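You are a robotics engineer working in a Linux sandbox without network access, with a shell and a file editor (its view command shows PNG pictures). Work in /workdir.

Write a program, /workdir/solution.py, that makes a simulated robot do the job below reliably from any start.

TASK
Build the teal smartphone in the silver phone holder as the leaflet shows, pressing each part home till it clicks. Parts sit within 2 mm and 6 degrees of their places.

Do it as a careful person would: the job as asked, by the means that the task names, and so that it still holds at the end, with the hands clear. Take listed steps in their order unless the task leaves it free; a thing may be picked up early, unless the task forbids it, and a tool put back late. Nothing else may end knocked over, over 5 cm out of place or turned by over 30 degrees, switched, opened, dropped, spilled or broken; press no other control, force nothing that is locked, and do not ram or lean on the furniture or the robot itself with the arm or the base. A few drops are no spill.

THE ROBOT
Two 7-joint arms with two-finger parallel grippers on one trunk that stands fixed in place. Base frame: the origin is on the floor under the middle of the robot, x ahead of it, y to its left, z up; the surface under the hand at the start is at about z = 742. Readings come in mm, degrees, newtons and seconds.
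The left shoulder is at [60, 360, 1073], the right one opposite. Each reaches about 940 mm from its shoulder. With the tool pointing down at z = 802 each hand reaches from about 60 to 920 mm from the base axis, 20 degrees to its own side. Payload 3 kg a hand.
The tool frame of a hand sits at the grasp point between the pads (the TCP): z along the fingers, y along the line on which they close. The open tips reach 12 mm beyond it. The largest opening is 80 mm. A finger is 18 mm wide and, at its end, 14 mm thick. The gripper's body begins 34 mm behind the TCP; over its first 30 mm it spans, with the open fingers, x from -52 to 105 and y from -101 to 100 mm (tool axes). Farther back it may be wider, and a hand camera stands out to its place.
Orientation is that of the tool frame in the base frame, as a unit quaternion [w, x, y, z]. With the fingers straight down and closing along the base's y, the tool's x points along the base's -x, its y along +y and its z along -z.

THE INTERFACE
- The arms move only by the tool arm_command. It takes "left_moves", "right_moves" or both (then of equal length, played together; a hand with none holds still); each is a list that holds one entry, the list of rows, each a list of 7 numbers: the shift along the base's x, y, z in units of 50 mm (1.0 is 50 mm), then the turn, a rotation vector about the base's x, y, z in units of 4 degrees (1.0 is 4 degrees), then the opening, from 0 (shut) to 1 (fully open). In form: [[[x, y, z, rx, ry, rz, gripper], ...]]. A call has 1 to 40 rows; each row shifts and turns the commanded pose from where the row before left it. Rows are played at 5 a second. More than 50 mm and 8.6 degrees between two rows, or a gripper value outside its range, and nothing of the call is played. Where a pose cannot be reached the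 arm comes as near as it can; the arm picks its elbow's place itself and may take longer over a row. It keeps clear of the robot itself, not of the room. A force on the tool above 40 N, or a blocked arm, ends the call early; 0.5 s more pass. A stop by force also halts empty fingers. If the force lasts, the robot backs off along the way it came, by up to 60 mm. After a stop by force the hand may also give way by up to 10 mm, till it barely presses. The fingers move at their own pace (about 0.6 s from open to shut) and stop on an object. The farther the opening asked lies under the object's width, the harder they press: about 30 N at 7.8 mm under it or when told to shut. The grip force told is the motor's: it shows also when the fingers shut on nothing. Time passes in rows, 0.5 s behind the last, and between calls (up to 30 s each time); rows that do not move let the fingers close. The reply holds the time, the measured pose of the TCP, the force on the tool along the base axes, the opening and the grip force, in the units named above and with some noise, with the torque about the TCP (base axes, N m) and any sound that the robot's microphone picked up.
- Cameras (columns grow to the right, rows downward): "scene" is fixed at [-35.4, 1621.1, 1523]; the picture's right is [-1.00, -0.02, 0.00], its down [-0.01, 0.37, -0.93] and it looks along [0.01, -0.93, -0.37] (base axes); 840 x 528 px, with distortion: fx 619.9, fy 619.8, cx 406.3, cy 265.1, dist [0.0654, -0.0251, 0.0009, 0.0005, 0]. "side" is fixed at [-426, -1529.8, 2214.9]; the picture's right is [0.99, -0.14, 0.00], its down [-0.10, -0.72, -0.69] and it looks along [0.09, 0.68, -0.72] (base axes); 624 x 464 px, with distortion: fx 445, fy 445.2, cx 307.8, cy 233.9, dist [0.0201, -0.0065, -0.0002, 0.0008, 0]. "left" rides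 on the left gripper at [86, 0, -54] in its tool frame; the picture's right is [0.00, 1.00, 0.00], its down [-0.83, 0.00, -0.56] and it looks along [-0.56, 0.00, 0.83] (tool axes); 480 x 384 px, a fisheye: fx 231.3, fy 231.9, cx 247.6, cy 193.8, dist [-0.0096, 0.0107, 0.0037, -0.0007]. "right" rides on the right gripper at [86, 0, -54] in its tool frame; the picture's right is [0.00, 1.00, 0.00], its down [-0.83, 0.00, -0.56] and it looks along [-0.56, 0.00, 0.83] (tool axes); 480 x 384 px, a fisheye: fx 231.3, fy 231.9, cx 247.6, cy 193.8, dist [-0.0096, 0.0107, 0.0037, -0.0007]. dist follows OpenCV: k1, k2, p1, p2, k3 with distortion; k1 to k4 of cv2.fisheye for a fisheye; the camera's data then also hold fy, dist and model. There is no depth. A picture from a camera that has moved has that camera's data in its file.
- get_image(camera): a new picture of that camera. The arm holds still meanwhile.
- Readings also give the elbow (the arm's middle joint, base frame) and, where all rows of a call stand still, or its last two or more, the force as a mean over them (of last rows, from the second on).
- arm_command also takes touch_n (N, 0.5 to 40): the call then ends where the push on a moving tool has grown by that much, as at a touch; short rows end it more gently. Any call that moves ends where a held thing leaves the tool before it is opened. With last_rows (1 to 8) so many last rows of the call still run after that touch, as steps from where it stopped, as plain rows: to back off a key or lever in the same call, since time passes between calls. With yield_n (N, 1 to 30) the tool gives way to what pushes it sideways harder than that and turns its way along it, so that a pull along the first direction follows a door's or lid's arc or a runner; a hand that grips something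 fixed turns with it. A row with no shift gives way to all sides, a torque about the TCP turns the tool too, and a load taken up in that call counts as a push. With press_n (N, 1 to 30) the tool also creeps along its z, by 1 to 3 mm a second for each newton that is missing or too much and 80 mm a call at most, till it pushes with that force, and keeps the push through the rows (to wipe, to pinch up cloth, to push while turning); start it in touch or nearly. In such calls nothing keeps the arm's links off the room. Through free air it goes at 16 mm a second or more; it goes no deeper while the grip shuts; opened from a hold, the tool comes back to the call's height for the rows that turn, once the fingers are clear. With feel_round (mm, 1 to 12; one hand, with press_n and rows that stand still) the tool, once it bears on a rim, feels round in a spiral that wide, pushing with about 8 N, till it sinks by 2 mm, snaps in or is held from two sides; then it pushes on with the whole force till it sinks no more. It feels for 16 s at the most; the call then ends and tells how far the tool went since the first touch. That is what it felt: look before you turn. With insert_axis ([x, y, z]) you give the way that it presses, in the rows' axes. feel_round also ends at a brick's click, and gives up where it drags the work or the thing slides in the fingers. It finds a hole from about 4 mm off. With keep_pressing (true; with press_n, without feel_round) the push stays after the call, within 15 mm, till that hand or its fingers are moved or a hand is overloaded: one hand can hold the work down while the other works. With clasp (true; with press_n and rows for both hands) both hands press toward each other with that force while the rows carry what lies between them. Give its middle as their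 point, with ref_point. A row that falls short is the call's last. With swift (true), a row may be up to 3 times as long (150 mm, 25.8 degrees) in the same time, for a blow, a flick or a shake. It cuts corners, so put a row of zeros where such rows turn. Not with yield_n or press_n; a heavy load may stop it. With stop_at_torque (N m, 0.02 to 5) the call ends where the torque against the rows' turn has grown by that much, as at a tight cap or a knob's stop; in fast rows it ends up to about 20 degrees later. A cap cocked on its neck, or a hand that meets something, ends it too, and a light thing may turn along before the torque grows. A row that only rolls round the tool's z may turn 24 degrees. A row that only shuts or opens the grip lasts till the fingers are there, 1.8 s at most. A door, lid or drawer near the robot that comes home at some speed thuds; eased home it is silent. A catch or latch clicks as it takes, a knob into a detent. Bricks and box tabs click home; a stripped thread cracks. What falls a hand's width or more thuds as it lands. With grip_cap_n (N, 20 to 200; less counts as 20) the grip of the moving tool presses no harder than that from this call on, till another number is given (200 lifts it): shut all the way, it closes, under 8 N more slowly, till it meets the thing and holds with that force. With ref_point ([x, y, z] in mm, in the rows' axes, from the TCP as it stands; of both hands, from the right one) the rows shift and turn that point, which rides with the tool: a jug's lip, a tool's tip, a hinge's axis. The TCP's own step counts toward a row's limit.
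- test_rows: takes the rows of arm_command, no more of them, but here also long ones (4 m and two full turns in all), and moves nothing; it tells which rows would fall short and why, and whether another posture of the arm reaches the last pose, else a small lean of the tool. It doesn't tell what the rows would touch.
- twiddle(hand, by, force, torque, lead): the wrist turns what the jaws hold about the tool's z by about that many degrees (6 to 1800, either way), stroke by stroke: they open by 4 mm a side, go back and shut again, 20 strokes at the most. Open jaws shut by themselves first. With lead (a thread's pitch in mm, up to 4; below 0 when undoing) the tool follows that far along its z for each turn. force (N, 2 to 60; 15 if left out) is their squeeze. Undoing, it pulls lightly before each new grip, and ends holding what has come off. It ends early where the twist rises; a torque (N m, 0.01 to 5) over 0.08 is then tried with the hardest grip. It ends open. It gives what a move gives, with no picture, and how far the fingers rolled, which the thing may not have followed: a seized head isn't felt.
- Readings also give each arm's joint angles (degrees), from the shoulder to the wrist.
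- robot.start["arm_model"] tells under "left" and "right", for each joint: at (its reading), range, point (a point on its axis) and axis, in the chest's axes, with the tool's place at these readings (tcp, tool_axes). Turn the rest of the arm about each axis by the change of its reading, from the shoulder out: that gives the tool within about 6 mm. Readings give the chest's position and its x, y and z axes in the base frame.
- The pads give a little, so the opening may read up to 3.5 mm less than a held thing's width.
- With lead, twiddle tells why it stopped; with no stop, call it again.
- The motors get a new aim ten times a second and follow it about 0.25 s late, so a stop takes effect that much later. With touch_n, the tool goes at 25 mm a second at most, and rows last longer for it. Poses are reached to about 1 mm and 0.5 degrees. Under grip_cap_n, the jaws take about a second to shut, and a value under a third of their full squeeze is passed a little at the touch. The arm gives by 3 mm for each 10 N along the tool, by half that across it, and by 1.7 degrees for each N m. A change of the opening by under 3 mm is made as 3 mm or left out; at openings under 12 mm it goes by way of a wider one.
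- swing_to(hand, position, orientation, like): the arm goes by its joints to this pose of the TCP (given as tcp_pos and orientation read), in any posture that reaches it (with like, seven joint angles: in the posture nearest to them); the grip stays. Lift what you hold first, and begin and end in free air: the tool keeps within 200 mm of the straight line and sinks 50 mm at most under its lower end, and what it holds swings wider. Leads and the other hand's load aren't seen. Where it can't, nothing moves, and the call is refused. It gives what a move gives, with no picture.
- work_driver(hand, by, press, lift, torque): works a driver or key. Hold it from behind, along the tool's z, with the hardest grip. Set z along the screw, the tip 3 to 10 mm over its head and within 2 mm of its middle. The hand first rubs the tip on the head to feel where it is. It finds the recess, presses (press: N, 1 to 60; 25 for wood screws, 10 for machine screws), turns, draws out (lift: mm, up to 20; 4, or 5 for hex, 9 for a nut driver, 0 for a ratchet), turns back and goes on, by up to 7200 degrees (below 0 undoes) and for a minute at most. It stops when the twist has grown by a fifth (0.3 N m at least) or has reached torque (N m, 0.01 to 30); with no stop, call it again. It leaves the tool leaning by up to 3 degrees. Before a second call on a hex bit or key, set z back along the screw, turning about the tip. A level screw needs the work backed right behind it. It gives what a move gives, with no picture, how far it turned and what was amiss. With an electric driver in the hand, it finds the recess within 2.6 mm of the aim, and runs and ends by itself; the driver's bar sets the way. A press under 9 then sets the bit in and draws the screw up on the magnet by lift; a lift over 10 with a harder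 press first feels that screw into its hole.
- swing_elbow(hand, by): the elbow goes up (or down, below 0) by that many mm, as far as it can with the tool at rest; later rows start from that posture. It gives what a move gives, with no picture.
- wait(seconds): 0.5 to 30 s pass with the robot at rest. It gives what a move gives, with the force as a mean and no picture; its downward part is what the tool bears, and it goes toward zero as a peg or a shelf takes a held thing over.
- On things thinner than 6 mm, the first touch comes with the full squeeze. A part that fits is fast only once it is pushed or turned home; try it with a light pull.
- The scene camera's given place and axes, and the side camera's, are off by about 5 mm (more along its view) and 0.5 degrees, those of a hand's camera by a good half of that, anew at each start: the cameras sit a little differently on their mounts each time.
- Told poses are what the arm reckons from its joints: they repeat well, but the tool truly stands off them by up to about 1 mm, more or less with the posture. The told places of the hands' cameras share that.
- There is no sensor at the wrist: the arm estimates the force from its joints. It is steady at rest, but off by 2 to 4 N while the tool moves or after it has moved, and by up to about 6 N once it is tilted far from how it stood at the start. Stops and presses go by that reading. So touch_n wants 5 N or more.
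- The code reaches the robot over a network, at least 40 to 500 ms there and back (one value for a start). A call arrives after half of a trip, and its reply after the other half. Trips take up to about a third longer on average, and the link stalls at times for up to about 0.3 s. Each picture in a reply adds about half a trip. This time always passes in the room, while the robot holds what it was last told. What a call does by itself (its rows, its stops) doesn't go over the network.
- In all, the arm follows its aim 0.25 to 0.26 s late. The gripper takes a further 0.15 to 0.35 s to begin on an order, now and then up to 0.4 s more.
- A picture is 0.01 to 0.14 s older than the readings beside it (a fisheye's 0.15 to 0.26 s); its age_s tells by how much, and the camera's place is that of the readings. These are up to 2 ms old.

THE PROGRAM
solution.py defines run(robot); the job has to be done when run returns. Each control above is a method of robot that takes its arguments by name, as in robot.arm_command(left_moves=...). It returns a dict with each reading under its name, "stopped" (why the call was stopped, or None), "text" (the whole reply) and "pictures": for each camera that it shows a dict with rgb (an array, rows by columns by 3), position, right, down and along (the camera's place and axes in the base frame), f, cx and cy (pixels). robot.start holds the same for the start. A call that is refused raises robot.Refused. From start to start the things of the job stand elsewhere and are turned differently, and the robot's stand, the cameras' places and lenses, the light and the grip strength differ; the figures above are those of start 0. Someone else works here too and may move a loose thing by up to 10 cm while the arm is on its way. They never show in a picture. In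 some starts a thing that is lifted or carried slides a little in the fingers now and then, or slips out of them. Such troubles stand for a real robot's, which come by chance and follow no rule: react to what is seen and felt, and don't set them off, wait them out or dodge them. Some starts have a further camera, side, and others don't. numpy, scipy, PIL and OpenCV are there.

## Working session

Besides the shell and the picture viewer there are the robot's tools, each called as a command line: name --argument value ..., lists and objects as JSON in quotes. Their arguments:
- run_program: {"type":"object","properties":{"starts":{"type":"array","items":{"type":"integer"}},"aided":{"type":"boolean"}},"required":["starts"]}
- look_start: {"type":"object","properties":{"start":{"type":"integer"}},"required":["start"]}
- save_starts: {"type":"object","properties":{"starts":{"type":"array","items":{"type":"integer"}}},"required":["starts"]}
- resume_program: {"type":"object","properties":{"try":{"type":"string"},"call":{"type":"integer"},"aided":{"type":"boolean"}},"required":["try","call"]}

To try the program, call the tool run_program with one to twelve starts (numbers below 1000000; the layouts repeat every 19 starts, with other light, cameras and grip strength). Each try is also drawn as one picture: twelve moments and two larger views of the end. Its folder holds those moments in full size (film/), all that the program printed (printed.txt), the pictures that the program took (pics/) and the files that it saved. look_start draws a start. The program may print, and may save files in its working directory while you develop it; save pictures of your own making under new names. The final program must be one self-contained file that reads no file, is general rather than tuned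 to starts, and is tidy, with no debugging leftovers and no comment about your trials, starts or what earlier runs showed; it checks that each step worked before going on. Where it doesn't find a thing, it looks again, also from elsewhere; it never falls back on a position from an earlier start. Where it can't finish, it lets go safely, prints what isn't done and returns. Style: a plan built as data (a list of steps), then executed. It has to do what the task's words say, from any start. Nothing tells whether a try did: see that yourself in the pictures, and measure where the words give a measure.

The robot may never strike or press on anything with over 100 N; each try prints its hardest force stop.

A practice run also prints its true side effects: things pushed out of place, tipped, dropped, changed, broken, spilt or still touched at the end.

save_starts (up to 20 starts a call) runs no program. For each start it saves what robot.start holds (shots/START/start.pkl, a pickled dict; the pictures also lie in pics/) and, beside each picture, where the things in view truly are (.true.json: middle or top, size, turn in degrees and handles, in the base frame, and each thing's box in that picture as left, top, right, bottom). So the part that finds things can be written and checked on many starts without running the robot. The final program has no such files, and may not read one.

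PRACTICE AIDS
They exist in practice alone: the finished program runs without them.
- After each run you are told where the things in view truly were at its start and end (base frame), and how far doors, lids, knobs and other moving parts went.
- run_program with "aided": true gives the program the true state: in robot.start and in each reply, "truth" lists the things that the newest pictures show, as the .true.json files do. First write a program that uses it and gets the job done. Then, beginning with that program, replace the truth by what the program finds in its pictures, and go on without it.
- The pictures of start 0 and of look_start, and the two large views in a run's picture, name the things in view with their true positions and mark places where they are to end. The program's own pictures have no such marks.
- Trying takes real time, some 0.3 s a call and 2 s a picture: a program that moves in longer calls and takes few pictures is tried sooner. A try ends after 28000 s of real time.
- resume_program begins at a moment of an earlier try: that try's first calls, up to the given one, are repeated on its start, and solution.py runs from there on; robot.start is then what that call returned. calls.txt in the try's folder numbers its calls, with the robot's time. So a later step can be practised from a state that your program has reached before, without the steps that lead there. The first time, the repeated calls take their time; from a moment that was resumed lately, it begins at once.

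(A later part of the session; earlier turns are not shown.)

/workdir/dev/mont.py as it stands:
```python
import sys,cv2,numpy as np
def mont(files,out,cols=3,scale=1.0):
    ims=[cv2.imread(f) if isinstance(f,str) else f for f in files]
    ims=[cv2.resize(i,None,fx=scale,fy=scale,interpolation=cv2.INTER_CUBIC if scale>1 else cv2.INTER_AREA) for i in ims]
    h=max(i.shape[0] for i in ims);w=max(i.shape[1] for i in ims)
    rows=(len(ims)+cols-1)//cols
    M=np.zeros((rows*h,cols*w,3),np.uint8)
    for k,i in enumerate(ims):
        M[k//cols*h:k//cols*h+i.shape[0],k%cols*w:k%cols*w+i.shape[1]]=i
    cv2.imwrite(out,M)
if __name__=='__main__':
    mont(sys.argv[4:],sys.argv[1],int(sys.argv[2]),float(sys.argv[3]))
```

```bash
cd /workdir/dev; cat src/d_fit.py src/e_search.py
```

```text
# ---------------------------------------------------------------- fitting things to pictures

LENS_FIELD = 1.0
COLOUR_STIFFNESS = 0.3
NOISE_FACTOR = 20
OPPONENTS = np.array([[0.58, 0.58, 0.58], [1.8, -1.8, 0], [1.0, 1.0, -2.0]], np.float32).T

Match = namedtuple("Match", "normal pull score likeness")
Fit = namedtuple("Fit", "pose score likeness normal")


def finger_corners(opening):
    """The corners of each finger's tip and of its flaring root, in the hand's axes."""
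    for side in (-1, 1):
        edges = side * (opening / 2 + np.array([0, 14, 7, 28]))
        yield grid((-9.5, 9.5), edges[:2], (0, 19))
        yield np.r_[grid((-10, 10), edges[1:3], (15,)), grid((-11, 11), edges[2:], (33, 50))]


class View:
    """A hand camera's picture, with the poses of hand and camera and the pixels that show the room."""

    def __init__(self, picture, hand, opening, correction, tint):
        self.rgb = (picture["rgb"] * tint).astype(np.float32)
        self.focal = np.array([picture["f"], picture["fy"]])
        self.centre = np.array([picture["cx"], picture["cy"]])
        self.bend = np.r_[np.asarray(picture["dist"])[::-1], 1.0]
        axes = Rotation.from_matrix(np.transpose([picture["right"], picture["down"], picture["along"]]))
        self.hand, self.camera = hand, rigid(axes.as_matrix(), picture["position"]) @ correction
        pixels = np.indices(self.rgb.shape[:2])[::-1].transpose(1, 2, 0)
        rays = self.rays(pixels) @ hand[:3, :3]
        in_field = np.linalg.norm((pixels - self.centre) / self.focal, axis=2) < LENS_FIELD
        self.clear = in_field & (rays[..., 0] < -2.05 * rays[..., 2])
        for corners in finger_corners(opening):
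            self.clear &= ~self.outline(apply(hand, corners), 3)

    def project(self, points):
        local = (points - self.camera[:3, 3]) @ self.camera[:3, :3]
        off_axis = np.maximum(np.hypot(local[..., 0], local[..., 1]), 1e-9)
        angle = np.arctan2(off_axis, local[..., 2])
        scale = angle * np.polyval(self.bend, np.minimum(angle, 1.5) ** 2) / off_axis
        return local[..., :2] * scale[..., None] * self.focal + self.centre

    def rays(self, pixels):
        flat = (pixels - self.centre) / self.focal
        angle = bent = np.maximum(np.hypot(flat[..., 0], flat[..., 1]), 1e-9)
        for _ in range(3):
            angle = bent / np.polyval(self.bend, angle ** 2)
        local = np.concatenate([flat * (np.sin(angle) / bent)[..., None], np.cos(angle)[..., None]], axis=-1)
        return local @ self.camera[:3, :3].T

    def on_plane(self, pixels, frame, z):
        """Where the pixels' rays meet the plane at height z of a frame."""
        rays, eye = self.rays(pixels), self.camera[:3, 3]
        reach = (z - (eye - frame[:3, 3]) @ frame[:3, 2]) / np.minimum(rays @ frame[:3, 2], -1e-3)
        return eye + rays * reach[..., None]

    def outline(self, points, margin):
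        """Mask of the points' convex hull in the picture."""
        mask = np.zeros(self.rgb.shape[:2], np.uint8)
        hull = cv2.convexHull(np.round(self.project(points)).astype(np.int32))
        cv2.fillPoly(mask, [hull], 1)
        cv2.polylines(mask, [hull], True, 1, 2 * margin)
        return mask > 0

    def without(self, things, margin):
        """The same view with the pixels that show those things ruled out."""
        canvas, _ = paint(things, (), np.array(self.clear.shape[::-1]), self.project, self.camera[:3, 3])
        view = copy.copy(self)
        view.clear = self.clear & (cv2.dilate(canvas, np.ones((2 * margin + 1,) * 2)) == 0)
        return view

    def share_seen(self, points):
        pixels = np.clip(self.project(points).astype(int), -1, self.clear.shape[::-1]) + 1
        return float(np.pad(self.clear, 1)[pixels[:, 1], pixels[:, 0]].mean())


def paint(things, backdrop, size, project, eye):
    """A picture of face numbers, and each number's face: its colour, its facing and whether it is of the things."""
    strokes, faces = [], {("ground", None, False): 0}
    for thing in [*backdrop, *things]:
        shape, frame = thing.part.shape, thing.pose
        corners = project(apply(frame, shape.points[::3]))
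        if (corners.max(axis=0) < -size / 2).any() or (corners.min(axis=0) > 1.5 * size).any():
            continue
        base = frame[2, 3] + (shape.points[:, :2] @ frame[2, :2]).max()
        quarters, own = round((yaw_of(frame) - yaw_of(things[0].pose)) / 90), thing in things
        for height, order, colour, facing, rings in shape.strokes(
                lambda points: project(apply(frame, points)), apply(inverse(frame), eye), size):
            face = colour, None if facing is None else (facing + quarters) % 4, own
            strokes.append((base + height, order, faces.setdefault(face, len(faces)), rings))
    canvas = np.zeros(size[::-1], np.uint8)
    for _, _, number, rings in sorted(strokes, key=lambda stroke: stroke[:2]):
        cv2.fillPoly(canvas, rings, number, cv2.LINE_8, 4)
    return canvas, list(faces)


def usual_colours(faces):
    return np.array([np.multiply(COLOURS[colour], 1.0 if facing is None else SIDE_SHADE)
                     for colour, facing, _ in faces], np.float32)


def coverage(view, things, backdrop, around, margin):
    """The window round some points, the faces that show in it, and each face's share of each pixel."""
    pixels = view.project(around)
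    low = np.maximum(np.floor(pixels.min(axis=0)).astype(int) - margin, 0)
    high = np.minimum(np.ceil(pixels.max(axis=0)).astype(int) + margin, view.clear.shape[::-1])
    width, height = high - low
    if min(width, height) < 2 * margin:
        return None
    fine = 3 if width * height > 10000 else 5
    canvas, faces = paint(things, backdrop, (high - low) * fine,
                          lambda points: (view.project(points) - low + 0.5) * fine - 0.5, view.camera[:3, 3])
    shown = np.bincount(canvas.ravel(), minlength=len(faces)) > 0
    cells = np.add.outer(np.arange(height * fine) // fine * width, np.arange(width * fine) // fine)
    counts = np.bincount((cells * shown.sum() + (np.cumsum(shown) - 1)[canvas]).ravel(), minlength=width * height * shown.sum())
    shares = counts.reshape(height, width, -1).astype(np.float32) / fine ** 2
    return np.s_[low[1]:high[1], low[0]:high[0]], list(itertools.compress(faces, shown)), shares


def smoothed(stack, sigma):
    return cv2.GaussianBlur(stack, (2 * int(2.5 * sigma + 0.5) + 1,) * 2, sigma).reshape(stack.shape) if sigma else stack


def compare(view, things, backdrop=(), soften=0.0, focus=None):
    """How things agree with a picture, and which twist about the first of them would improve that.

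    The pixels near their edges count, or all within the hull of the focus points. The score is the share
    of the picture's detail that is explained when each face may take any colour, so that the light matters
    little; the likeness is that share when each face has its usual colour.
    """
    reach = int(4 + 2 * soften)
    points = np.concatenate([thing.points() for thing in things])
    drawn = coverage(view, things, backdrop, points if focus is None else focus, reach + 2)
    if drawn is None:
        return None
    window, faces, shares = drawn
    own = np.array([face[2] for face in faces])
    body = shares[..., own].sum(axis=2, keepdims=True)
    if focus is None:
        tones = shares @ (own * np.arange(1, len(faces) + 1)).astype(np.float32)
        flat = cv2.morphologyEx(tones, cv2.MORPH_GRADIENT, np.ones((2, 2))) < 0.2
        used = view.clear[window] & (cv2.distanceTransform(flat.astype(np.uint8), cv2.DIST_L2, 3) < reach)
    else:
        used = view.clear[window] & view.outline(focus, 1)[window]
    if used.sum() < 40 or not own.any():
        return None
    blur = float(np.hypot(0.8, soften))
    basis = smoothed(np.dstack([shares, smoothed(body, 3.0) * (1 - body)]), blur)
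    weight, box = used.astype(np.float32)[..., None], (2 * reach + 1,) * 2
    spread = cv2.blur(weight, box)[used][:, None]

    def detail(stack):
        return stack[used] - cv2.blur(stack * weight, box).reshape(stack.shape)[used] / spread

    picture, pattern = detail(smoothed(view.rgb[window], soften)), detail(basis)
    usual = np.r_[usual_colours(faces), [np.multiply(COLOURS["ground"], -0.3)]].astype(np.float32)
    expected, seen = pattern @ usual @ OPPONENTS, picture @ OPPONENTS
    gain = float(np.clip((expected * seen).sum() / ((expected ** 2).sum() + 1), 0.45, 1.8))
    likeness = 1 - float(((seen - gain * expected) ** 2).sum() / ((seen ** 2).sum() + 1))
    trust, ridge = np.ones((len(picture), 1), np.float32), COLOUR_STIFFNESS * np.eye(len(usual))
    for _ in range(2):
        weighted = pattern * trust
        gram = np.linalg.inv(weighted.T @ pattern + ridge)
        colours = (gram @ (weighted.T @ picture + COLOUR_STIFFNESS * gain * usual)).astype(np.float32)
        error = picture - pattern @ colours
        misfit = (error ** 2).mean(axis=1, keepdims=True)
        trust = 1 / (1 + misfit / (9 * np.median(misfit) + 4))
    score = 1 - float((error ** 2).sum() / ((picture ** 2).sum() + 1))

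    model, frame = basis @ colours, things[0].pose
    moves = np.minimum(8 * smoothed(body, blur), 1)
    slopes = detail(moves * np.dstack([np.gradient(model, axis=1), np.gradient(model, axis=0)]))
    rows, columns = np.nonzero(used)
    depth = 0.7 * apply(inverse(frame), points)[:, 2].max()
    spots = view.on_plane(np.c_[columns + window[1].start, rows + window[0].start], frame, depth)
    here = view.project(spots)
    shifts = np.stack([view.project(spots + 0.1 * axis) - here for axis in np.eye(3)], axis=2) * 10
    turns = np.cross((spots - frame[:3, 3])[:, None], shifts) * np.radians(1)
    flow = np.concatenate([shifts, turns], axis=2).astype(np.float32)
    change = -(slopes[:, :3, None] * flow[:, None, 0] + slopes[:, 3:, None] * flow[:, None, 1])
    absorbed = ((pattern * trust).T @ change.reshape(len(change), -1)).reshape(-1, 3, 6)
    trusted = (change * trust[..., None]).reshape(-1, 6)
    normal = trusted.T @ change.reshape(-1, 6) - sum(absorbed[:, c].T @ gram @ absorbed[:, c] for c in range(3))
    noise = NOISE_FACTOR * (float((trust * misfit).mean()) + 1) * (1 + soften) ** 2
    return Match(normal / noise, trusted.T @ error.ravel() / noise, score, likeness)


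def carried(things, frame):
    """The things moved together, so that the first comes to the frame."""
    motion = frame @ inverse(things[0].pose)
    return [Thing(thing.part, motion @ thing.pose) for thing in things]


def fit(views, things, slack, backdrop=(), softens=(2.0, 1.0, 0.0), expected=None):
    """Refines the pose of things that move together, in all views at once.

    The slack tells how far each of the six freedoms may be from the expected pose, in that pose's axes.
    """
    frame = things[0].pose
    expected = frame if expected is None else expected
    axes = np.kron(np.eye(2), expected[:3, :3])
    prior = axes @ np.diag(1 / np.square(slack)) @ axes.T
    for soften in softens:
        for _ in range(8):
            matches = [match for view in views if (match := compare(view, carried(things, frame), backdrop, soften))]
            if not matches:
                return Fit(things[0].pose, 0.0, 0.0, np.zeros((6, 6)))
            normal = sum(match.normal for match in matches)
            step = np.linalg.solve(normal + prior, sum(match.pull for match in matches) + prior @ twist_between(frame, expected))
            size = np.linalg.norm(step[:3]) + np.radians(np.linalg.norm(step[3:])) * things[0].part.shape.radius
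            frame = nudged(frame, step * min(1.0, (1.5 + 1.5 * soften) / max(size, 1e-9)))
            if size < 0.07 + 0.15 * soften:
                break
    return Fit(frame, float(np.mean([m.score for m in matches])), float(np.mean([m.likeness for m in matches])), normal)


# ---------------------------------------------------------------- searching pictures

TABLE = 742.0
LEAFLET_LEAN = 58.0
MOUNT_PLAY = np.array([3, 3, 3, 0.3, 0.3, 0.3])
FIXED = 0.01
SPECK_STRENGTH = 0.045
LEAST_MERIT = 0.9

Sighting = namedtuple("Sighting", "merit pose")


def merit_of(sighting):
    return sighting.merit


def tones_of(rgb):
    """How colours differ from that of the bare mat, in lightness and two hues."""
    return np.log((rgb + 20) / np.add(COLOURS["ground"], 20)).astype(np.float32) @ OPPONENTS


class Chart:
    """Views put together as seen from straight above, on the plane of a level frame. Rows run along its y."""

    def __init__(self, views, frame, width, length, pixel):
        xs, ys = (np.arange(-size / 2, size / 2, pixel) for size in (width, length))
        self.frame, self.pixel = frame, pixel
        self.spots = apply(frame, grid(xs, ys, [0])).reshape(len(xs), len(ys), 3).transpose(1, 0, 2)
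        total, weights = np.zeros(self.spots.shape, np.float32), np.zeros(self.spots.shape[:2], np.float32)
        for view in views:
            pixels = np.ascontiguousarray(view.project(self.spots), np.float32)
            clear = cv2.remap(view.clear.astype(np.float32), pixels, None, cv2.INTER_LINEAR) > 0.99
            weight = clear * (150 ** 2 / ((self.spots - view.camera[:3, 3]) ** 2).sum(axis=2)) ** 6
            total += cv2.remap(smoothed(view.rgb, 0.3 * (pixel - 1)), pixels, None, cv2.INTER_LINEAR) * weight[..., None]
            weights += weight
        self.seen = weights > 0
        self.tones = tones_of(total / np.maximum(weights, 1e-30)[..., None]) * self.seen[..., None]

    def drawing(self, things, origin, size):
        """The tones that things would have on a piece of the chart, and where they cover it."""
        fine, axes = 3, self.frame[:3, :2]
        canvas, faces = paint(things, (), np.multiply(size, fine), lambda points: ((points - origin) @ axes / self.pixel + 0.5) * fine - 0.5,
                              origin + (0, 0, 1e6))
        rgb = cv2.resize(usual_colours(faces)[canvas], tuple(size), interpolation=cv2.INTER_AREA)
        return tones_of(smoothed(rgb, 0.8)), (canvas[1::fine, 1::fine] > 0).astype(np.float32)

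    def peaks(self, values, least):
        """Rows and columns of the values' local peaks, the highest first."""
        spacing = 2 * int(10 / self.pixel) + 1
        found = np.argwhere((values == cv2.dilate(values, np.ones((spacing, spacing)))) & (values > least) & self.seen)
        return sorted(map(tuple, found), key=lambda peak: -values[peak])

    def sightings(self, part, known):
        """The poses in which the part explains the chart better than the known things alone, the best first."""
        unexplained = ((self.tones - self.drawing(known, self.spots[0, 0], self.seen.shape[::-1])[0]) ** 2).sum(axis=2)
        power, half = (self.tones ** 2).sum(axis=2), int(part.shape.radius / self.pixel) + 5
        corner = -half * self.pixel * self.frame[:3, :2].sum(axis=1)
        yaws, scores = np.arange(0, 360 / part.symmetry, 6), []
        for yaw in yaws:
            pattern, mask = self.drawing([Thing(part, pose(yaw=yaw))], corner, (2 * half + 1,) * 2)
            pattern *= mask[..., None]
            before = cv2.filter2D(unexplained, -1, mask)
            after = (cv2.filter2D(power, -1, mask) + (pattern ** 2).sum()
                     - 2 * sum(cv2.filter2D(self.tones[..., c], -1, pattern[..., c]) for c in range(3)))
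            around = cv2.filter2D(unexplained, -1, cv2.dilate(mask, np.ones((7, 7))) - mask)
            scores.append((before - after) / (before + after + around))
        best, which = np.max(scores, axis=0), np.argmax(scores, axis=0)
        return [Sighting(best[peak], pose(*self.spots[peak], yaws[which[peak]])) for peak in self.peaks(best, 0.05)]

    def specks(self):
        """Spots where something small stands out from all that surrounds it."""
        coded = np.clip(self.tones * (30, 90, 90) + 128, 0, 255).astype(np.uint8)
        contrast = (coded.astype(np.float32) - cv2.medianBlur(coded, 2 * int(22 / self.pixel) + 1)) / 60
        strength = smoothed(np.minimum(np.linalg.norm(contrast, axis=2), 0.5) * self.seen, 3 / self.pixel)
        radius = round(14 / self.pixel)
        ring = cv2.circle(np.zeros((2 * radius + 1,) * 2, np.uint8), (radius, radius), radius, 1)
        return [self.spots[peak] for peak in self.peaks(strength - cv2.dilate(strength, ring), SPECK_STRENGTH)]

    def mat(self):
        """The outline of the largest stretch in the mat's colour."""
        tones = smoothed(self.tones, 1.5)
        bare = self.seen & (np.abs(tones[..., 1:]) < 0.15).all(axis=2) & (tones[..., 0] > -0.9)
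        bare = cv2.morphologyEx(bare.astype(np.uint8), cv2.MORPH_OPEN, np.ones((5, 5)))
        labels = cv2.connectedComponents(bare)[1]
        return cv2.convexHull(self.spots[labels == np.bincount(labels[labels > 0]).argmax(), :2].astype(np.float32))


def best_views(views, thing, count=2):
    """The nearest views that show most of a thing."""
    points = thing.points()[::4]
    ranked = sorted(((view.share_seen(points) ** 2 / np.linalg.norm(view.camera[:3, 3] - thing.pose[:3, 3]), index)
                     for index, view in enumerate(views)), reverse=True)
    return [views[index] for worth, index in ranked[:count] if worth > 0.5 * ranked[0][0]]


def resting(part, frame, supports):
    """The pose in which the part comes to lie when it is lowered from a level frame onto the things and the table."""
    local = part.shape.underside
    tops = np.max([np.full(len(local), TABLE), *(thing.tops(apply(frame, local)) for thing in supports)], axis=0)
    slopes = (-0.7, 0.7)
    z, along_x, along_y = linprog([1, 0, 0], -np.c_[np.ones(len(local)), local[:, :2]], -tops, bounds=[(TABLE, None), slopes, slopes]).x
    return pose(*frame[:2, 3], z, yaw_of(frame)) @ rigid(turn(np.degrees(np.arctan([along_y, -along_x, 0]))))


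def judged(views, thing, known, focus, soften=0.0):
    """The thing's pose, with how well it explains all pixels in the focus."""
    matches = [match for view in views if (match := compare(view, [thing], known, soften, focus))]
    return Sighting(float(np.mean([match.score + match.likeness for match in matches] or [0])), thing.pose)


def lying_pose(views, part, sighted, known):
    """Fits a part sighted at some level: on the table and on the things there, and turned either way round."""
    views = best_views(views, Thing(part, sighted))
    if not views:
        return Sighting(0.0, sighted)
    focus = apply(sighted, part.shape.points * (1.15, 1.15, 0))

    def fitted(start):
        z, tilt = (FIXED, FIXED) if tilt_of(start) < 1 else (2, 4)
        found = fit(views, [Thing(part, start)], (8, 8, z, tilt, tilt, 8), known, softens=(4.0, 2.0, 0.0))
        return judged(views, Thing(part, found.pose), known, focus)

    def at_level(z):
        spot = views[0].on_plane(views[0].project(sighted[:3, 3]), np.eye(4), z + 0.7 * part.shape.height)
        return pose(*spot[:2], z, yaw_of(sighted))

    level = resting(part, sighted, known)[2, 3]
    starts = [at_level(TABLE)] + [resting(part, at_level(level), known)] * bool(level > TABLE + 1)
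    best = max(map(fitted, starts), key=merit_of)
    width, length = bounds(part.shape.points[:, :2])[2:]
    turns = [] if part.symmetry > 1 else [90, 180, 270] if 0.7 < width / length < 1.4 else [180]
    return max([best, *(fitted(best.pose @ pose(yaw=yaw)) for yaw in turns)], key=merit_of)


def identify(views, frame):
    """The small thing near a level frame, with the merit and pose of each kind of part that it might be."""
    merits, kinds = {}, SMALL_PARTS
    for _ in range(2):
        focus = apply(frame, np.r_[np.c_[disc(28), np.zeros(20)], np.c_[disc(28), np.full(20, 7)]])
        for part in kinds:
            turned = [Thing(part, pose(*frame[:3, 3], yaw)) for yaw in np.arange(0, 360 / part.symmetry, 30)]
            start = max(turned, key=lambda thing: judged(views, thing, (), focus, 1.0).merit)
            found = fit(views, [start], (4, 4, FIXED, FIXED, FIXED, 20), softens=(1.5, 0.0))
            merits[part] = judged(views, Thing(part, found.pose), (), focus)
        kinds = sorted(merits, key=lambda part: -merits[part].merit)[:4]
        frame = merits[kinds[0]].pose
    return Thing(kinds[0], frame, merits)


def mat_tint(views):
    """The gains that give the mat, which covers most of the table in front of the robot, its usual colour."""
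    chart = Chart(views, pose(560, -50, TABLE), 300, 600, 3)
    ground = np.array(COLOURS["ground"])
    return ground / ((ground + 20) * np.exp(np.median(chart.tones[chart.seen], axis=0) @ np.linalg.inv(OPPONENTS)) - 20)


def find_leaflet(views, holder):
    """The leaflet's foot is a long edge from mat to white beyond the top of the holder."""
    edges = []
    for yaw in np.arange(-24, 25, 2):
        chart = Chart(views, holder.pose @ pose(yaw=yaw) @ pose(y=190), 1000, 220, 2.5)
        white = chart.tones @ np.float32([0.5, 0, -0.7])
        step = np.clip(white[4:] - white[:-4], -0.1, 0.3) * chart.seen[4:] * chart.seen[:-4]
        step *= np.exp(-(chart.tones[:-4] ** 2 @ np.float32([1, 10, 10])))
        strength = cv2.blur(step, (int(420 / chart.pixel), 1), borderType=cv2.BORDER_CONSTANT)
        row, column = np.unravel_index(strength.argmax(), strength.shape)
        edges.append((strength.max(), *chart.spots[row + 2, column], yaw_of(chart.frame) + 90))
    strength, *foot = max(edges)
    return Sighting(strength, pose(*foot) @ rigid(turn([0, -LEAFLET_LEAN, 0])))


def calibrate(views, holder):
    """The correction of a camera's mount with which all its views agree on the holder, and the holder's pose."""
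    correction, place = np.eye(4), holder.pose
    for softens in ((4.0, 2.0, 1.0), (1.0, 0.0)):
        sights = []
        for view in views:
            found = fit([view], [Thing(HOLDER, place)], (8, 8, 3, 0.6, 0.6, 3), softens=softens)
            values, vectors = np.linalg.eigh(found.normal)
            root = np.sqrt(np.maximum(values, 0))[:, None] * vectors.T
            sights.append((view.camera, inverse(view.camera) @ found.pose, root))

        def errors(x):
            misses = [root @ twist_between(camera @ nudged(np.eye(4), x[:6]) @ seen, pose(x[6], x[7], TABLE, x[8]))
                      for camera, seen, root in sights]
            return np.concatenate([*misses, twist_between(np.eye(4), correction @ nudged(np.eye(4), x[:6])) / MOUNT_PLAY])

        best = least_squares(errors, np.r_[np.zeros(6), place[:2, 3], yaw_of(place)], loss="soft_l1", f_scale=2).x
        change, place = nudged(np.eye(4), best[:6]), pose(best[6], best[7], TABLE, best[8])
        correction = correction @ change
        for view in views:
            view.camera = view.camera @ change
    return correction, place
```

```bash
cd /workdir/dev; cat src/f_hand.py; cat tail_collect.py; cat lib.py; cat mech.py
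```

```text
# ---------------------------------------------------------------- the hands

TOOL = rigid(np.diag([-1.0, 1.0, -1.0]), (0, 0, 12.5))
FULL_OPENING = 80.0
ARM_REACH, ARM_NEAREST = 775.0, 230.0
WRIST_MIDDLE, WRIST_RANGE, WRIST_HEIGHT = -45.0, 150.0, 220.0
ROW_SHIFT, ROW_TURN, ROWS_A_CALL = 50.0, 4.0, 40
LONGEST_TURN = 8.0
CONTACT, SAFE_TOUCH = 4.0, 12.0
BODY = np.r_[grid((-20, 20), np.linspace(-101, 101, 9), (46, 110)), grid((-32, 32), (-40, 0, 40), (46,)),
             grid((-53, 72, 106), (-18, 18), (56, 95))] * (-1, 1, 1)


def finger_points(opening):
    """Points on the underside and the flanks of both fingers, in the hand's axes."""
    tips = grid(np.linspace(-9, 9, 7), opening / 2 + np.linspace(0, 14, 5), (0,))
    flanks = grid((-10, 0, 10), (opening / 2 + 14,), (15,)) + np.linspace(0, 1, 3)[:, None, None] * (0, 14, 18)
    one = np.r_[tips, flanks.reshape(-1, 3)]
    return np.r_[one, one * (1, -1, 1)]


class Setback(Exception):
    """A step went wrong in a way that looking again and retrying may mend."""


class Hand:
    """One arm with its gripper and camera."""

    def __init__(self, robot, name, sounds):
        self.robot, self.name, self.sounds = robot, name, sounds
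        self.side = 1 if name == "left" else -1
        self.shoulder = np.array([60.0, self.side * 360.0])
        self.datum, self.correction, self.tint = 0.0, np.eye(4), np.ones(3)
        self.read(robot.start)
        self.aim, self.opening = self.pose, min(self.width, FULL_OPENING)

    def read(self, reply):
        tool = rigid(Rotation.from_quat(np.roll(reply[f"{self.name}_orientation"], -1)).as_matrix(), reply[f"{self.name}_tcp_pos"])
        self.pose = raised(tool @ inverse(TOOL), -self.datum)
        self.force, self.width = np.array(reply[f"{self.name}_force"]), reply[f"{self.name}_grip_width"]
        self.sounds.update((reply.get("heard") or "").replace(",", " ").split())

    def bearing(self, frame):
        x, y = frame[:2, 3] - self.shoulder
        return np.degrees(np.arctan2(y, x))

    def wrist(self, frame):
        """How far the wrist's last joint stands from the middle of its range at that pose."""
        return wrapped(self.side * (yaw_of(frame) - self.bearing(frame)) - WRIST_MIDDLE)

    def heading(self, frame):
        """The pose's yaw, counted the way round that the wrist can go."""
        return self.bearing(frame) + self.side * (self.wrist(frame) + WRIST_MIDDLE)

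    def reaches(self, frame):
        distance = np.linalg.norm(apply(frame, [0, 0, WRIST_HEIGHT])[:2] - self.shoulder)
        return ARM_NEAREST < distance < ARM_REACH and abs(self.wrist(frame)) < WRIST_RANGE

    def line(self, start, end, stride):
        """Poses a row apart on the straight way between two poses."""
        swing = self.heading(end) - self.heading(start)
        swung = nudged(start, np.r_[0, 0, 0, 0, 0, swing])
        rest = twist_between(swung, end)
        count = int(max(np.linalg.norm(rest[:3]) / stride, np.hypot(swing, np.linalg.norm(rest[3:])) / LONGEST_TURN)) + 1
        return [nudged(nudged(swung, share * rest), np.r_[0, 0, 0, 0, 0, (share - 1) * swing])
                for share in np.arange(1, count + 1) / count]

    def move(self, *waypoints, opening=None, stride=40.0, still=0, resync=0.3, **options):
        """Goes through the waypoints. The arm gives a little, so the aim is kept apart from the measured
        pose; resync is the share of their difference that the next move makes up for."""
        self.opening = self.opening if opening is None else min(opening, FULL_OPENING)
        poses = [self.aim]
        for waypoint in waypoints:
            poses += self.line(poses[-1], waypoint, stride)
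        poses += poses[-1:] * still
        units = np.repeat([ROW_SHIFT, ROW_TURN], 3)
        rows = [[*map(float, twist_between(a @ TOOL, b @ TOOL) / units), float(self.opening / FULL_OPENING)]
                for a, b in zip(poses, poses[1:])]
        for first in range(0, len(rows), ROWS_A_CALL):
            reply = self.robot.arm_command(**{f"{self.name}_moves": [rows[first:first + ROWS_A_CALL]]}, **options)
            self.read(reply)
            if reply["stopped"]:
                self.aim = self.pose
                raise Setback(f"the {self.name} hand was stopped: {reply['stopped']}")
        miss = twist_between(poses[-1], self.pose)
        if resync and (np.linalg.norm(miss[:3]) > 6 or np.linalg.norm(miss[3:]) > 4):
            self.aim = self.pose
            raise Setback(f"the {self.name} hand fell short of its aim")
        self.aim = nudged(poses[-1], resync * miss)

    def settle(self, target, within=0.25):
        """Creeps up to a pose in free air, against the joints' friction."""
        for _ in range(5):
            self.move(target, stride=12, resync=0.8)
            miss = twist_between(target, self.pose)
            if np.hypot(*miss[:2]) < within and abs(miss[2]) < 0.5:
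                break

    def grip(self, opening):
        self.move(opening=opening, still=3, resync=0)

    def look(self):
        picture = self.robot.get_image(camera=self.name)["pictures"][self.name]
        return View(picture, self.pose, self.width, self.correction, self.tint)


import pickle,time; np.set_printoptions(suppress=True,linewidth=200)
HOVER=TABLE+45
def run(robot):
    log=[]; sounds=Counter(); hands=[Hand(robot,n,sounds) for n in('left','right')]; alls={}
    def shot(h,tag):
        r=robot.get_image(camera=h.name); c=dict(r['pictures'][h.name]); c.update(tag=tag,hand=h.name,H=h.pose,w=h.width,truth=r.get('truth'),X=h.correction,tint=h.tint); log.append(c)
        for t in r['truth']:
            if t['name']=='lens cap':
                k=next((k for k in alls if k.startswith('lens cap') and np.hypot(*np.subtract(alls[k]['centre'],t['centre'])[:2])<5),'lens cap%d'%len(alls))
            else: k=t['name']
            alls[k]=t
        return View(c,h.pose,h.width,h.correction,h.tint)
    def room(p): return leaf.gaps(apply(p,np.r_[BODY,finger_points(80)])).min()
    def travel(h,t,**kw):
        z=max(h.aim[2,3],t[2,3]); a=raised(h.aim,z-h.aim[2,3]); b=raised(t,z-t[2,3])
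        for back in range(0,240,40):
            sh=pose(*(-back*levelled(leaf.pose)[:2,0])); way=[h.aim,a,sh@a,sh@b,b,t]
            if min(room(p) for u,v in zip(way,way[1:]) for p in h.line(u,v,20))>min(25,room(t)-2,room(h.aim)-2): break
        h.move(*[v for u,v in zip(way,way[1:]) if np.abs(u-v).max()>1e-6] or [t],still=2,**kw)
    try:
        V=[]
        for h in hands: h.move(pose(*h.pose[:2,3],max(1050,h.pose[2,3])),pose(450,h.side*200,1050),opening=80,still=2); h.tint=mat_tint(v:=shot(h,'over')); v.rgb*=h.tint; V.append(v)
        for h in hands: h.move(pose(620,h.side*200,1050),still=2); V.append(shot(h,'over'))
        S=Chart(V,pose(600,-50,TABLE+9),500,700,3).sightings(HOLDER,3)
        F=max((fit(V,[Thing(HOLDER,raised(s.pose,-9))],(10,10,.1,.1,.1,8),softens=(2,1,0)) for s in S),key=lambda f:f.score+f.likeness)
        H=Thing(HOLDER,F.pose); l=find_leaflet(V,H); leaf=Thing(LEAFLET,l.pose)
        print('H',np.round([*H.pose[:3,3],yaw_of(H.pose),F.score,F.likeness,S[0].score,S[1].score],2),'L',np.round([*l.pose[:2,3],yaw_of(l.pose),l.score],2))
        for h in hands: travel(h,pose(400,h.side*480,950))
        for h in hands:
            out=H.pose[:2,3]-h.shoulder; at=h.shoulder+out*min(1,(ARM_REACH-40)/np.linalg.norm(out)); b=h.bearing(H.pose); V=[]
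            for wr,z,back in ((90,130,60),(90,85,0),(10,85,0),(-80,85,0),(-170,85,0),(-170,130,-40)):
                t=pose(*at,TABLE+z,b+h.side*wr)@pose(-back*0)
                while room(t)<30: t=pose(-10)@t
                travel(h,t); V.append(shot(h,'cal'))
            h.correction,p=calibrate(V,H); H=Thing(HOLDER,p); print(h.name,twist_between(np.eye(4),h.correction).round(2),np.round([*p[:2,3],yaw_of(p)],2))
            travel(h,pose(*at-(60,0),TABLE+145))
            for i,y in enumerate((110,320) if h.side>0 else (-100,-310,-520)):
                done=[]
                for x in (700,540,380)[::1 if i%2==0 else -1]:
                    t=pose(x,y,TABLE+145)
                    while room(t)<40 or not h.reaches(t): t=pose(-10)@t
                    if any(apart(t,d)<50 for d in done): continue
                    done.append(t); travel(h,t); shot(h,'survey')
            travel(h,pose(400,h.side*480,950))
        log[0]['all']=dict(alls)
        names=[k for k,t in alls.items() if max(t['size'])<55]
        for h in hands:
            for k in names:
                t=alls[k]; P=pose(*t['centre'][:2],HOVER)
                if h is not min(hands,key=lambda g:np.linalg.norm(g.shoulder-P[:2,3])): continue
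                if hash(k+str(robot.start['left_tcp_pos']))%2 and k not in('charging board','radio shield','vibration unit'): continue
                for wr in (20,-50):
                    q=pose(*P[:3,3],h.bearing(P)+h.side*wr)
                    while room(q)<25 or not h.reaches(q): q=pose(-10)@q
                    travel(h,q); shot(h,k)
            travel(h,pose(400,h.side*480,950))
    finally:
        log[0]['start']={k:v for k,v in robot.start.items() if k not in('pictures','text')}; log[0]['end']=alls
        pickle.dump(log,open('log.pkl','wb'))
import os; os.environ['OMP_NUM_THREADS']='1'; os.environ['OPENBLAS_NUM_THREADS']='1'
import pickle,time,sys,glob
for f in sorted(glob.glob('/workdir/dev/src/*.py')): exec(compile(open(f).read(),f,'exec'))
cv2.setNumThreads(1)
from mont import mont
np.set_printoptions(suppress=True,linewidth=170)
def told(c):
    U,_,V=np.linalg.svd(np.array([c['right'],c['down'],c['along']]).T); return rigid(U@V,c['position'])
def mkv(c,X=np.eye(4),tint=1.):
    H=rigid(c['tcp'][1]@np.diag([-1.,1,-1]),c['tcp'][0])@pose(z=-12.5)
    return View(c,H,c['w'],X,tint)
def overlay(v,things,z=4,margin=12,backdrop=()):
    px=v.project(np.concatenate([t.points() for t in things])); lo=np.maximum(px.min(0).astype(int)-margin,0); hi=np.minimum(px.max(0).astype(int)+margin,(480,384))
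    im=v.rgb[lo[1]:hi[1],lo[0]:hi[0]].copy(); im[~v.clear[lo[1]:hi[1],lo[0]:hi[0]]]*=.6
    im=cv2.resize(im,None,fx=z,fy=z,interpolation=cv2.INTER_CUBIC); im=(np.clip(im/255,0,1)**.7*290).clip(0,255).astype(np.uint8)[:,:,::-1].copy()
    cv,_=paint(things,backdrop,np.array(im.shape[1::-1]),lambda p:(v.project(p)-lo+.5)*z-.5,v.camera[:3,3])
    e=(cv!=np.roll(cv,1,0))|(cv!=np.roll(cv,1,1)); im[e]=im[e]*.4+np.array([0,0,255])*.6
    return im
def show(T): return np.r_[T[:3,3],yaw_of(T),tilt_of(T)].round(2)
def label(im,s): cv2.putText(im,s,(3,14),0,.45,(0,255,255),1); return im
def mv(c,X=None,tint=None): return View(c,c['H'],c['w'],c['X'] if X is None else X,c['tint'] if tint is None else tint)
def load(r): return pickle.load(open(glob.glob(f'/workdir/runs/{r}*')[0]+'/log.pkl','rb'))
DS={2:'015_start2',6:'015_start6',**{s:f'016_start{s}' for s in(1,3,5,8,9,11,12,14,15,17)}}
def load(r):
    L=pickle.load(open(f'/workdir/runs/{DS.get(r,r)}/log.pkl','rb'))
    if r in DS:
        for h in('left','right'):
            t=mat_tint([mv(c,tint=1.) for c in L if c['hand']==h and c['tag']=='over'])
            for c in L:
                if c['hand']==h: c['tint']=t
    return L
PARTS={p.name:p for p in [s.part for s in build_plan()]+[REST,HOLDER]}; PARTS['slim battery']=BATTERY
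def tthing(t):
    p=PARTS.get(t['name'])
    return p and Thing(p,pose(*t['centre'][:2],t['foot_top_z'][0],t['yaw']))
HP={2:(680,-180),6:(580,-180),1:(530,-130),3:(530,-80),5:(530,-180),8:(580,-30),9:(680,20),11:(680,-30),12:(580,-80),14:(530,-30),15:(680,-80),17:(630,-80)}
def holder(s): return Thing(HOLDER,pose(HP[s][0]+.4,HP[s][1],742,-90))
def PT(x,y,z,yaw):
    T=np.eye(4); T[:3,:3]=Rz(yaw); T[:3,3]=[x,y,z]; return T
def yawof(R): return np.degrees(np.arctan2(R[1,0],R[0,0]))
def tool(T,gx,gy,tip,a):
    return (T@[gx,gy,tip+12.5,1])[:3], T[:3,:3]@Rz(a)@DOWN
def via(b,h,p,R,**kw):
    y0=yawof(b.cmd[h][1]@DOWN); y1=yawof(R@DOWN); mid={'left':-70,'right':66}[h]
    y0=(y0-mid+180)%360-180+mid; y1=(y1-mid+180)%360-180+mid
    if abs(y1-y0)>170: b.go(h,(b.cmd[h][0]+p)/2,Rz((y0+y1)/2)@DOWN,quiet=True)
    b.go(h,p,R,quiet=True,**kw)
def pick(b,h,T,gx,gy,tip,a,w,name,full):
    p,R=tool(T,gx,gy,tip,a)
    via(b,h,p+[0,0,50],R,g=min(1,(w+8)/80)); c=b.img(h,name+'0')
    t=[t for t in c['truth'] if t['name']==full]
    if t:
        t=min(t,key=lambda t:np.hypot(*(t['centre'][:2]-T[:2,3])))
        if np.hypot(*(t['centre'][:2]-T[:2,3]))>5:
            print('MOVED',t['centre'],t['yaw']); T=PT(*t['centre'][:2],T[2,3],t['yaw']); p,R=tool(T,gx,gy,tip,a); via(b,h,p+[0,0,50],R)
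    b.go(h,p+[0,0,8],R,step=20,quiet=True)
    b.go(h,p,R,step=4,hold=1,quiet=True)
    b.go(h,g=0,hold=3,quiet=True); e=(b.pose(h)[0]-p).round(1); w0=b.last[h+'_grip_width']
    b.go(h,p+[0,0,50],R,step=15,quiet=True); b.img(h,name+'2'); print(name,'picked',e,w0,b.last[h+'_grip_width'],b.last[h+'_finger_force'])
def place(b,h,T,gx,gy,tip,a,w,name,full,up=7,n=16,fmax=29):
    p,R=tool(T,gx,gy,tip,a)
    via(b,h,p+[0,0,50],R)
    b.go(h,p+[0,0,up],R,step=15,hold=1,quiet=True); e=p+[0,0,up]-b.pose(h)[0]; e[2]=0; b.img(h,name+'3')
    s=''
    for k in range(n):
        q=p+e+[0,0,up-3-2*k]
        b.go(h,q,R,quiet=2); b.cmd[h]=(q,R)
        s+=' %.1f/%.0f'%(b.pose(h)[0][2]-p[2],b.last[h+'_force'][2])+(' '+b.last['heard'] if 'heard' in b.last else '')
        if b.last[h+'_force'][2]>fmax or 'heard' in b.last: break
    print('   ',s,(b.pose(h)[0]-p).round(1)[:2],b.last[h+'_force'][:2],b.last[h+'_grip_width'])
    q=b.pose(h)[0]; b.go(h,[*b.cmd[h][0][:2],q[2]+.5],R,quiet=True)
    b.go(h,g=min(1,(w+3)/80),hold=3,quiet=True)
    b.go(h,p+[0,0,50],R,step=15,quiet=True); c=b.img(h,name+'5'); b.tr(c,full)
def both(b,h,T,S,gx,gy,tip,a,w,name,full):
    pick(b,h,T,gx,gy,tip,a,w,name,full); place(b,h,S,gx,gy,tip,a,w,name,full)
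def shots(b,h,name,p,yaws,dist=115):
    for y in yaws:
        R=Rz(y)@DOWN; c=np.array(p,float)-R@np.array([-.564,0,.826])*dist
        via(b,h,c-R@CAM,R,hold=1,g=1); b.img(h,name)
PH=PT(630.3,-79.4,756,-90)
def seat(x,y,z): return PH@PT(x,y,z,0)
def hover(b,h,p,R,tol=.15,step=15):
    q=p+b.off[h]
    for k in range(6):
        b.go(h,q,R,step=step,quiet=2); b.cmd[h]=(q,R); e=p-b.pose(h)[0]
        if abs(e[:2]).max()<=tol and abs(e[2])<.5: break
        q=q+e*.8
    b.off[h]=q-p; return q
def sink(b,h,p,R,fmax,dz=1.,n=30,stop=True):
    q=b.cmd[h][0].copy(); s=''; f0=b.last[h+'_force'][2]
    for k in range(n):
        F=b.last[h+'_force'][2]-f0
        if F<3: q[:2]+=.7*(p-b.pose(h)[0])[:2]
        q[2]-=dz if F<3 else 2
        b.go(h,q,R,quiet=2); b.cmd[h]=(q.copy(),R); F=b.last[h+'_force'][2]-f0
        if F>1.5 or 'heard' in b.last: s+=' %.1f/%.0f'%(b.pose(h)[0][2]-p[2],F)+(' '+b.last['heard'] if 'heard' in b.last else '')
        if F>fmax or (stop and 'heard' in b.last): break
    print('   ',s,(b.pose(h)[0]-p).round(1)[:2],b.last[h+'_force'][:2],b.last[h+'_grip_width'])
def rise(b,h,p,R,up=8,**kw):
    q=b.cmd[h][0].copy(); q[2]=p[2]+up+b.off[h][2]; b.go(h,q,R,step=4,quiet=2,**kw); b.cmd[h]=(q,R)
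    if 'heard' in b.last: print('    rise:',b.last['heard'])
def pick2(b,h,T,gx,gy,tip,a,w,name,full):
    p,R=tool(T,gx,gy,tip+.5,a)
    via(b,h,p+[0,0,40],R,g=min(1,(w+8)/80)); c=b.img(h,name+'0')
    t=[t for t in c['truth'] if t['name']==full]
    if t:
        t=min(t,key=lambda t:np.hypot(*(t['centre'][:2]-T[:2,3])))
        if np.hypot(*(t['centre'][:2]-T[:2,3]))>5:
            print('MOVED',t['centre'],t['yaw']); T=PT(*t['centre'][:2],T[2,3],t['yaw']); p,R=tool(T,gx,gy,tip+.5,a); via(b,h,p+[0,0,40],R)
    hover(b,h,p+[0,0,3],R); hover(b,h,p,R)
    b.go(h,g=0,hold=3,quiet=True); e=(b.pose(h)[0]-p).round(1)
    b.go(h,p+[0,0,50],R,step=15,quiet=True); b.img(h,name+'2'); print(name,'picked',e,b.last[h+'_grip_width'])
def insert(b,h,S,gx,gy,tip,a,w,name,full,top,fmax=6):
    p,R=tool(S,gx,gy,tip+.5,a)
    via(b,h,p+[0,0,40],R); hover(b,h,p+[0,0,4+(top>9)*8],R); b.img(h,name+'3'); sink(b,h,p,R,fmax); b.img(h,name+'4')
    b.go(h,g=min(1,(w+3)/80),hold=3,quiet=True); rise(b,h,p,R,14)
    p,R=tool(S,gx,gy,top+.5,a); b.go(h,g=0,hold=3,quiet=True); b.img(h,name+'5'); hover(b,h,p+[0,0,3.5],R,.4); sink(b,h,p,R,30)
    rise(b,h,p,R,40); c=b.img(h,name+'6'); b.tr(c,full)
def ear(b,h):
    S=seat(0,62.4,3.1); p,R=tool(S,0,0,3.8,90)
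    via(b,h,p+[0,0,40],R); hover(b,h,p+[0,0,4],R); sink(b,h,p,R,4)
    b.go(h,g=18/80,hold=3,quiet=True); rise(b,h,p,R,14)
    p,R=tool(S,0,0,6.5,90); b.go(h,g=0,hold=3,quiet=True); hover(b,h,p+[0,0,3.5],R,.4); sink(b,h,p,R,9); b.img(h,'tip1'); rise(b,h,p,R,14); b.img(h,'tip2')
    p,R=tool(S,0,-18.2,6.5,180); b.go(h,g=22/80,hold=3,quiet=True); hover(b,h,p+[0,0,3.5],R,.4); b.img(h,'tip3'); sink(b,h,p,R,9); b.img(h,'tip4'); sink(b,h,p,R,24); b.img(h,'tip5'); rise(b,h,p,R,40); b.tr(b.img(h,'tip6'),'earpiece','phone frame')
def both2(b,h,T,S,gx,gy,tip,a,w,name,full,top):
    pick2(b,h,T,gx,gy,tip,a,w,name,full); insert(b,h,S,gx,gy,tip,a,w,name,full,top)
PH=PT(630.9,-79.0,756,-90)
```

```bash
cd /workdir/dev; for f in t11 t15 t17 t18; do echo "#### $f"; cat $f.py; done; ls /workdir /workdir/runs; ls /tmp/*.pkl
```

```text
#### t11
from lib import *
from multiprocessing import Pool
def job(s):
    L=load(s); A=L[0]['all']; H=holder(s); V=[mv(c) for c in L if c['tag']=='survey']; out=str(s)
    t=next(t for c in L for t in c['truth'] if t['name']=='leaflet'); TL=pose(*t['centre'][:2],742,t['yaw']+90)@pose(-96.5)
    O=[mv(c,tint=next(d['tint'] for d in L if d['hand']==c['hand'] and d['tag']=='cal')) for c in L if c['tag']=='over']
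    l0=find_leaflet(O,H); l=find_leaflet(V,H); LF=Thing(LEAFLET,l.pose)
    
    t0=time.time(); V=[v.without([LF],4) for v in V]
    ch=Chart(V,pose(*H.pose[:2,3]+(30,0),751),620,1000,2.5); mat=ch.mat(); out+=' %d'%(cv2.contourArea(mat)/1e4)
    K=[H]; nm={'battery':'slim battery'}
    for p in LARGE_PARTS:
        n=nm.get(p.name,p.name); T=tthing(A[n]) if n in A else Thing(REST,raised(tthing(A['main board']).pose,-11))
        S=[x for x in ch.sightings(p,K) if cv2.pointPolygonTest(mat,tuple(x.pose[:2,3]),True)>-30][:2]
        R=[lying_pose(V,p,x.pose,K) for x in S]; k=int(np.argmax([r.merit+3*x.merit for r,x in zip(R,S)])); x=R[k]; K.append(Thing(p,x.pose))
        dy=min(abs(wrapped(yaw_of(q)-yaw_of(x.pose))) for q in p.likes(T.pose))
        out+=' |#%d %.1f %.1f d%.0f y%.0f z%.0f t%.0f'%(k,S[k].merit,x.merit,apart(x.pose,T.pose),dy,x.pose[2,3]-742,tilt_of(x.pose))
    pickle.dump(([(t.part.name,t.pose) for t in K],LF.pose,mat),open(f'/tmp/known{s}.pkl','wb'))
    return out+' %.0fs'%(time.time()-t0)
with Pool(2) as p: print('\n'.join(p.map(job,DS)))
#### t15
from lib import *
from multiprocessing import Pool
def job(s):
    L=load(s); A=L[0]['all']; K,LF,mat=pickle.load(open(f'/tmp/known{s}.pkl','rb')); K=[Thing(PARTS[n],p) for n,p in K]; H=K[0]; t0=time.time()
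    V=[mv(c).without([Thing(LEAFLET,LF)],4) for c in L if c['tag']=='survey']
    V=[v.without(K,3) for v in V]; ch=Chart(V,pose(*H.pose[:2,3]+(30,0),745),620,1000,1.5)
    sp=[p for p in ch.specks() if cv2.pointPolygonTest(mat,tuple(p[:2]),True)>-25 and Thing(LEAFLET,LF).gaps(p[None])[0]>0]
    TT=[t for t in map(tthing,A.values()) if t and t.part.small]; out=[]; hit=[]; fp=[]; ms=[]
    for p in sp:
        f=pose(*p[:2],742); W=best_views(V,Thing(MAIN_CAMERA,f))
        if not W: continue
        t=identify(W,f); m=sorted(t.merits.values(),key=merit_of)[::-1]
        tr=[x for x in TT if apart(x.pose,t.pose)<7]
        if not tr: fp.append('%s %.2f %s'%(t.part.name[:5],m[0].merit,(p[:2]-H.pose[:2,3]).round().astype(int)) if m[0].merit>.5 else '.')
        else:
            hit.append(tr[0]); ms.append(m[0].merit)
            if tr[0].part is not t.part or m[0].merit-m[1].merit<.03: out.append('%s>%s %.2f/%.2f'%(tr[0].part.name[:5],t.part.name[:5],t.merits[tr[0].part].merit,m[0].merit))
    return '%d n%d min%.2f'%(s,len(TT),min(ms))+' MISS '+str([(t.part.name,(t.pose[:2,3]-H.pose[:2,3]).round()) for t in TT if t not in hit])+' ERR '+' '.join(out)+' FP '+' '.join(fp)+' %.0fs'%(time.time()-t0)
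with Pool(2) as p: print('\n'.join(p.map(job,DS)))
#### t17
from lib import *
from multiprocessing import Pool
def job(s):
    L=load(s); K,LF,mat=pickle.load(open(f'/tmp/known{s}.pkl','rb')); K=[Thing(PARTS[n],p) for n,p in K]; out=[]
    C=[c for c in L if c['tag'] not in('over','cal','survey')]
    for a,b in zip(C[::2],C[1::2]):
        tr=[t for t in b['truth'] if a['tag'].startswith(t['name']) and np.hypot(*(t['centre'][:2]-b['H'][:2,3]))<45]
        if not tr or not tthing(tr[0]) or not tthing(tr[0]).part.small: continue
        tr=min(tr,key=lambda t:np.hypot(*(t['centre'][:2]-b['H'][:2,3]))); T=tthing(tr); V=[mv(a),mv(b)]
        t=identify([v.without(K+[Thing(LEAFLET,LF)],3) for v in V],pose(*T.pose[:2,3]+(1,-1),742)); o=max((p for p in t.merits if p is not T.part),key=lambda p:t.merits[p].merit)
        f=fit(V,[Thing(T.part,t.merits[T.part].pose)],(2,2,1,3,3,5),K,softens=(1,0))
        dy=min((wrapped(yaw_of(q)-yaw_of(f.pose)) for q in T.part.likes(T.pose)),key=abs)*(T.part.symmetry<5)
        out.append((T.part.name,s,t.merits[T.part].merit,t.merits[o].merit,o.name,*(f.pose-T.pose)[:3,3],dy,tilt_of(f.pose),tr['tilt'],f.score))
    return out
with Pool(2) as p: R=sum(p.map(job,DS),[])
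for n in sorted({r[0] for r in R}):
    Q=[r for r in R if r[0]==n]; a=np.array([[*r[2:4],*r[5:]] for r in Q]); k=np.argmin(a[:,0]-a[:,1])
    print(n,len(Q),'min %.2f worst margin %.2f %s'%(a[:,0].min(),a[k,0]-a[k,1],Q[k][4]),'xy %.1f'%np.abs(a[:,2:4]).max(),'z',a[:,4].mean().round(1),a[:,4].std().round(1),'yaw %.1f'%np.abs(a[:,5]).max(),'tilt',np.sort(a[:,6]).round()[-3:],a[:,7].max(),'score %.2f'%a[:,8].min())
#### t18
from lib import *
ims=[]
for s in DS:
    L=load(s); K,LF,mat=pickle.load(open(f'/tmp/known{s}.pkl','rb')); K=[Thing(PARTS[n],p) for n,p in K]
    C=[c for c in L if c['tag'] not in('over','cal','survey')]
    for a,b in zip(C[::2],C[1::2]):
        tr=[t for t in b['truth'] if a['tag'].startswith(t['name']) and np.hypot(*(t['centre'][:2]-b['H'][:2,3]))<45 and 'shield' in t['name']]
        if not tr: continue
        T=tthing(tr[0]); V=[mv(a),mv(b)]; focus=apply(T.pose,np.r_[np.c_[disc(28), np.zeros(20)], np.c_[disc(28), np.full(20, 7)]]); o=[]
        for y in(0,90):
            f=fit(V,[Thing(T.part,T.pose@pose(yaw=y))],(2,2,1,FIXED,FIXED,5),K,softens=(1,0)); m=[compare(v,[Thing(T.part,f.pose)],K,0,focus) for v in V]; o+=[np.mean([x.score for x in m]),np.mean([x.likeness for x in m])]
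            if y==0: ims.append(label(cv2.resize(overlay(V[1],[Thing(T.part,f.pose)],8,5),(260,260)),str(s))); d=show(inverse(T.pose)@f.pose)
        print(s,T.part.name,np.round(o,3),d[:4])
mont(ims,'/workdir/v/a.png',5,1)
/workdir:
dev
pics
runs
shots
solution.py
start0
v

/workdir/runs:
002_start0
003_start0
004_start0
005_start0
006_start0
007_start0
008_start0
009_start0
010_start0
011_start0
012_start0
013_start14
013_start2
014_start0
015_start2
015_start6
016_start1
016_start11
016_start12
016_start14
016_start15
016_start17
016_start3
016_start5
016_start8
016_start9
/tmp/known1.pkl
/tmp/known11.pkl
/tmp/known12.pkl
/tmp/known14.pkl
/tmp/known15.pkl
/tmp/known17.pkl
/tmp/known2.pkl
/tmp/known3.pkl
/tmp/known5.pkl
/tmp/known6.pkl
/tmp/known8.pkl
/tmp/known9.pkl
```

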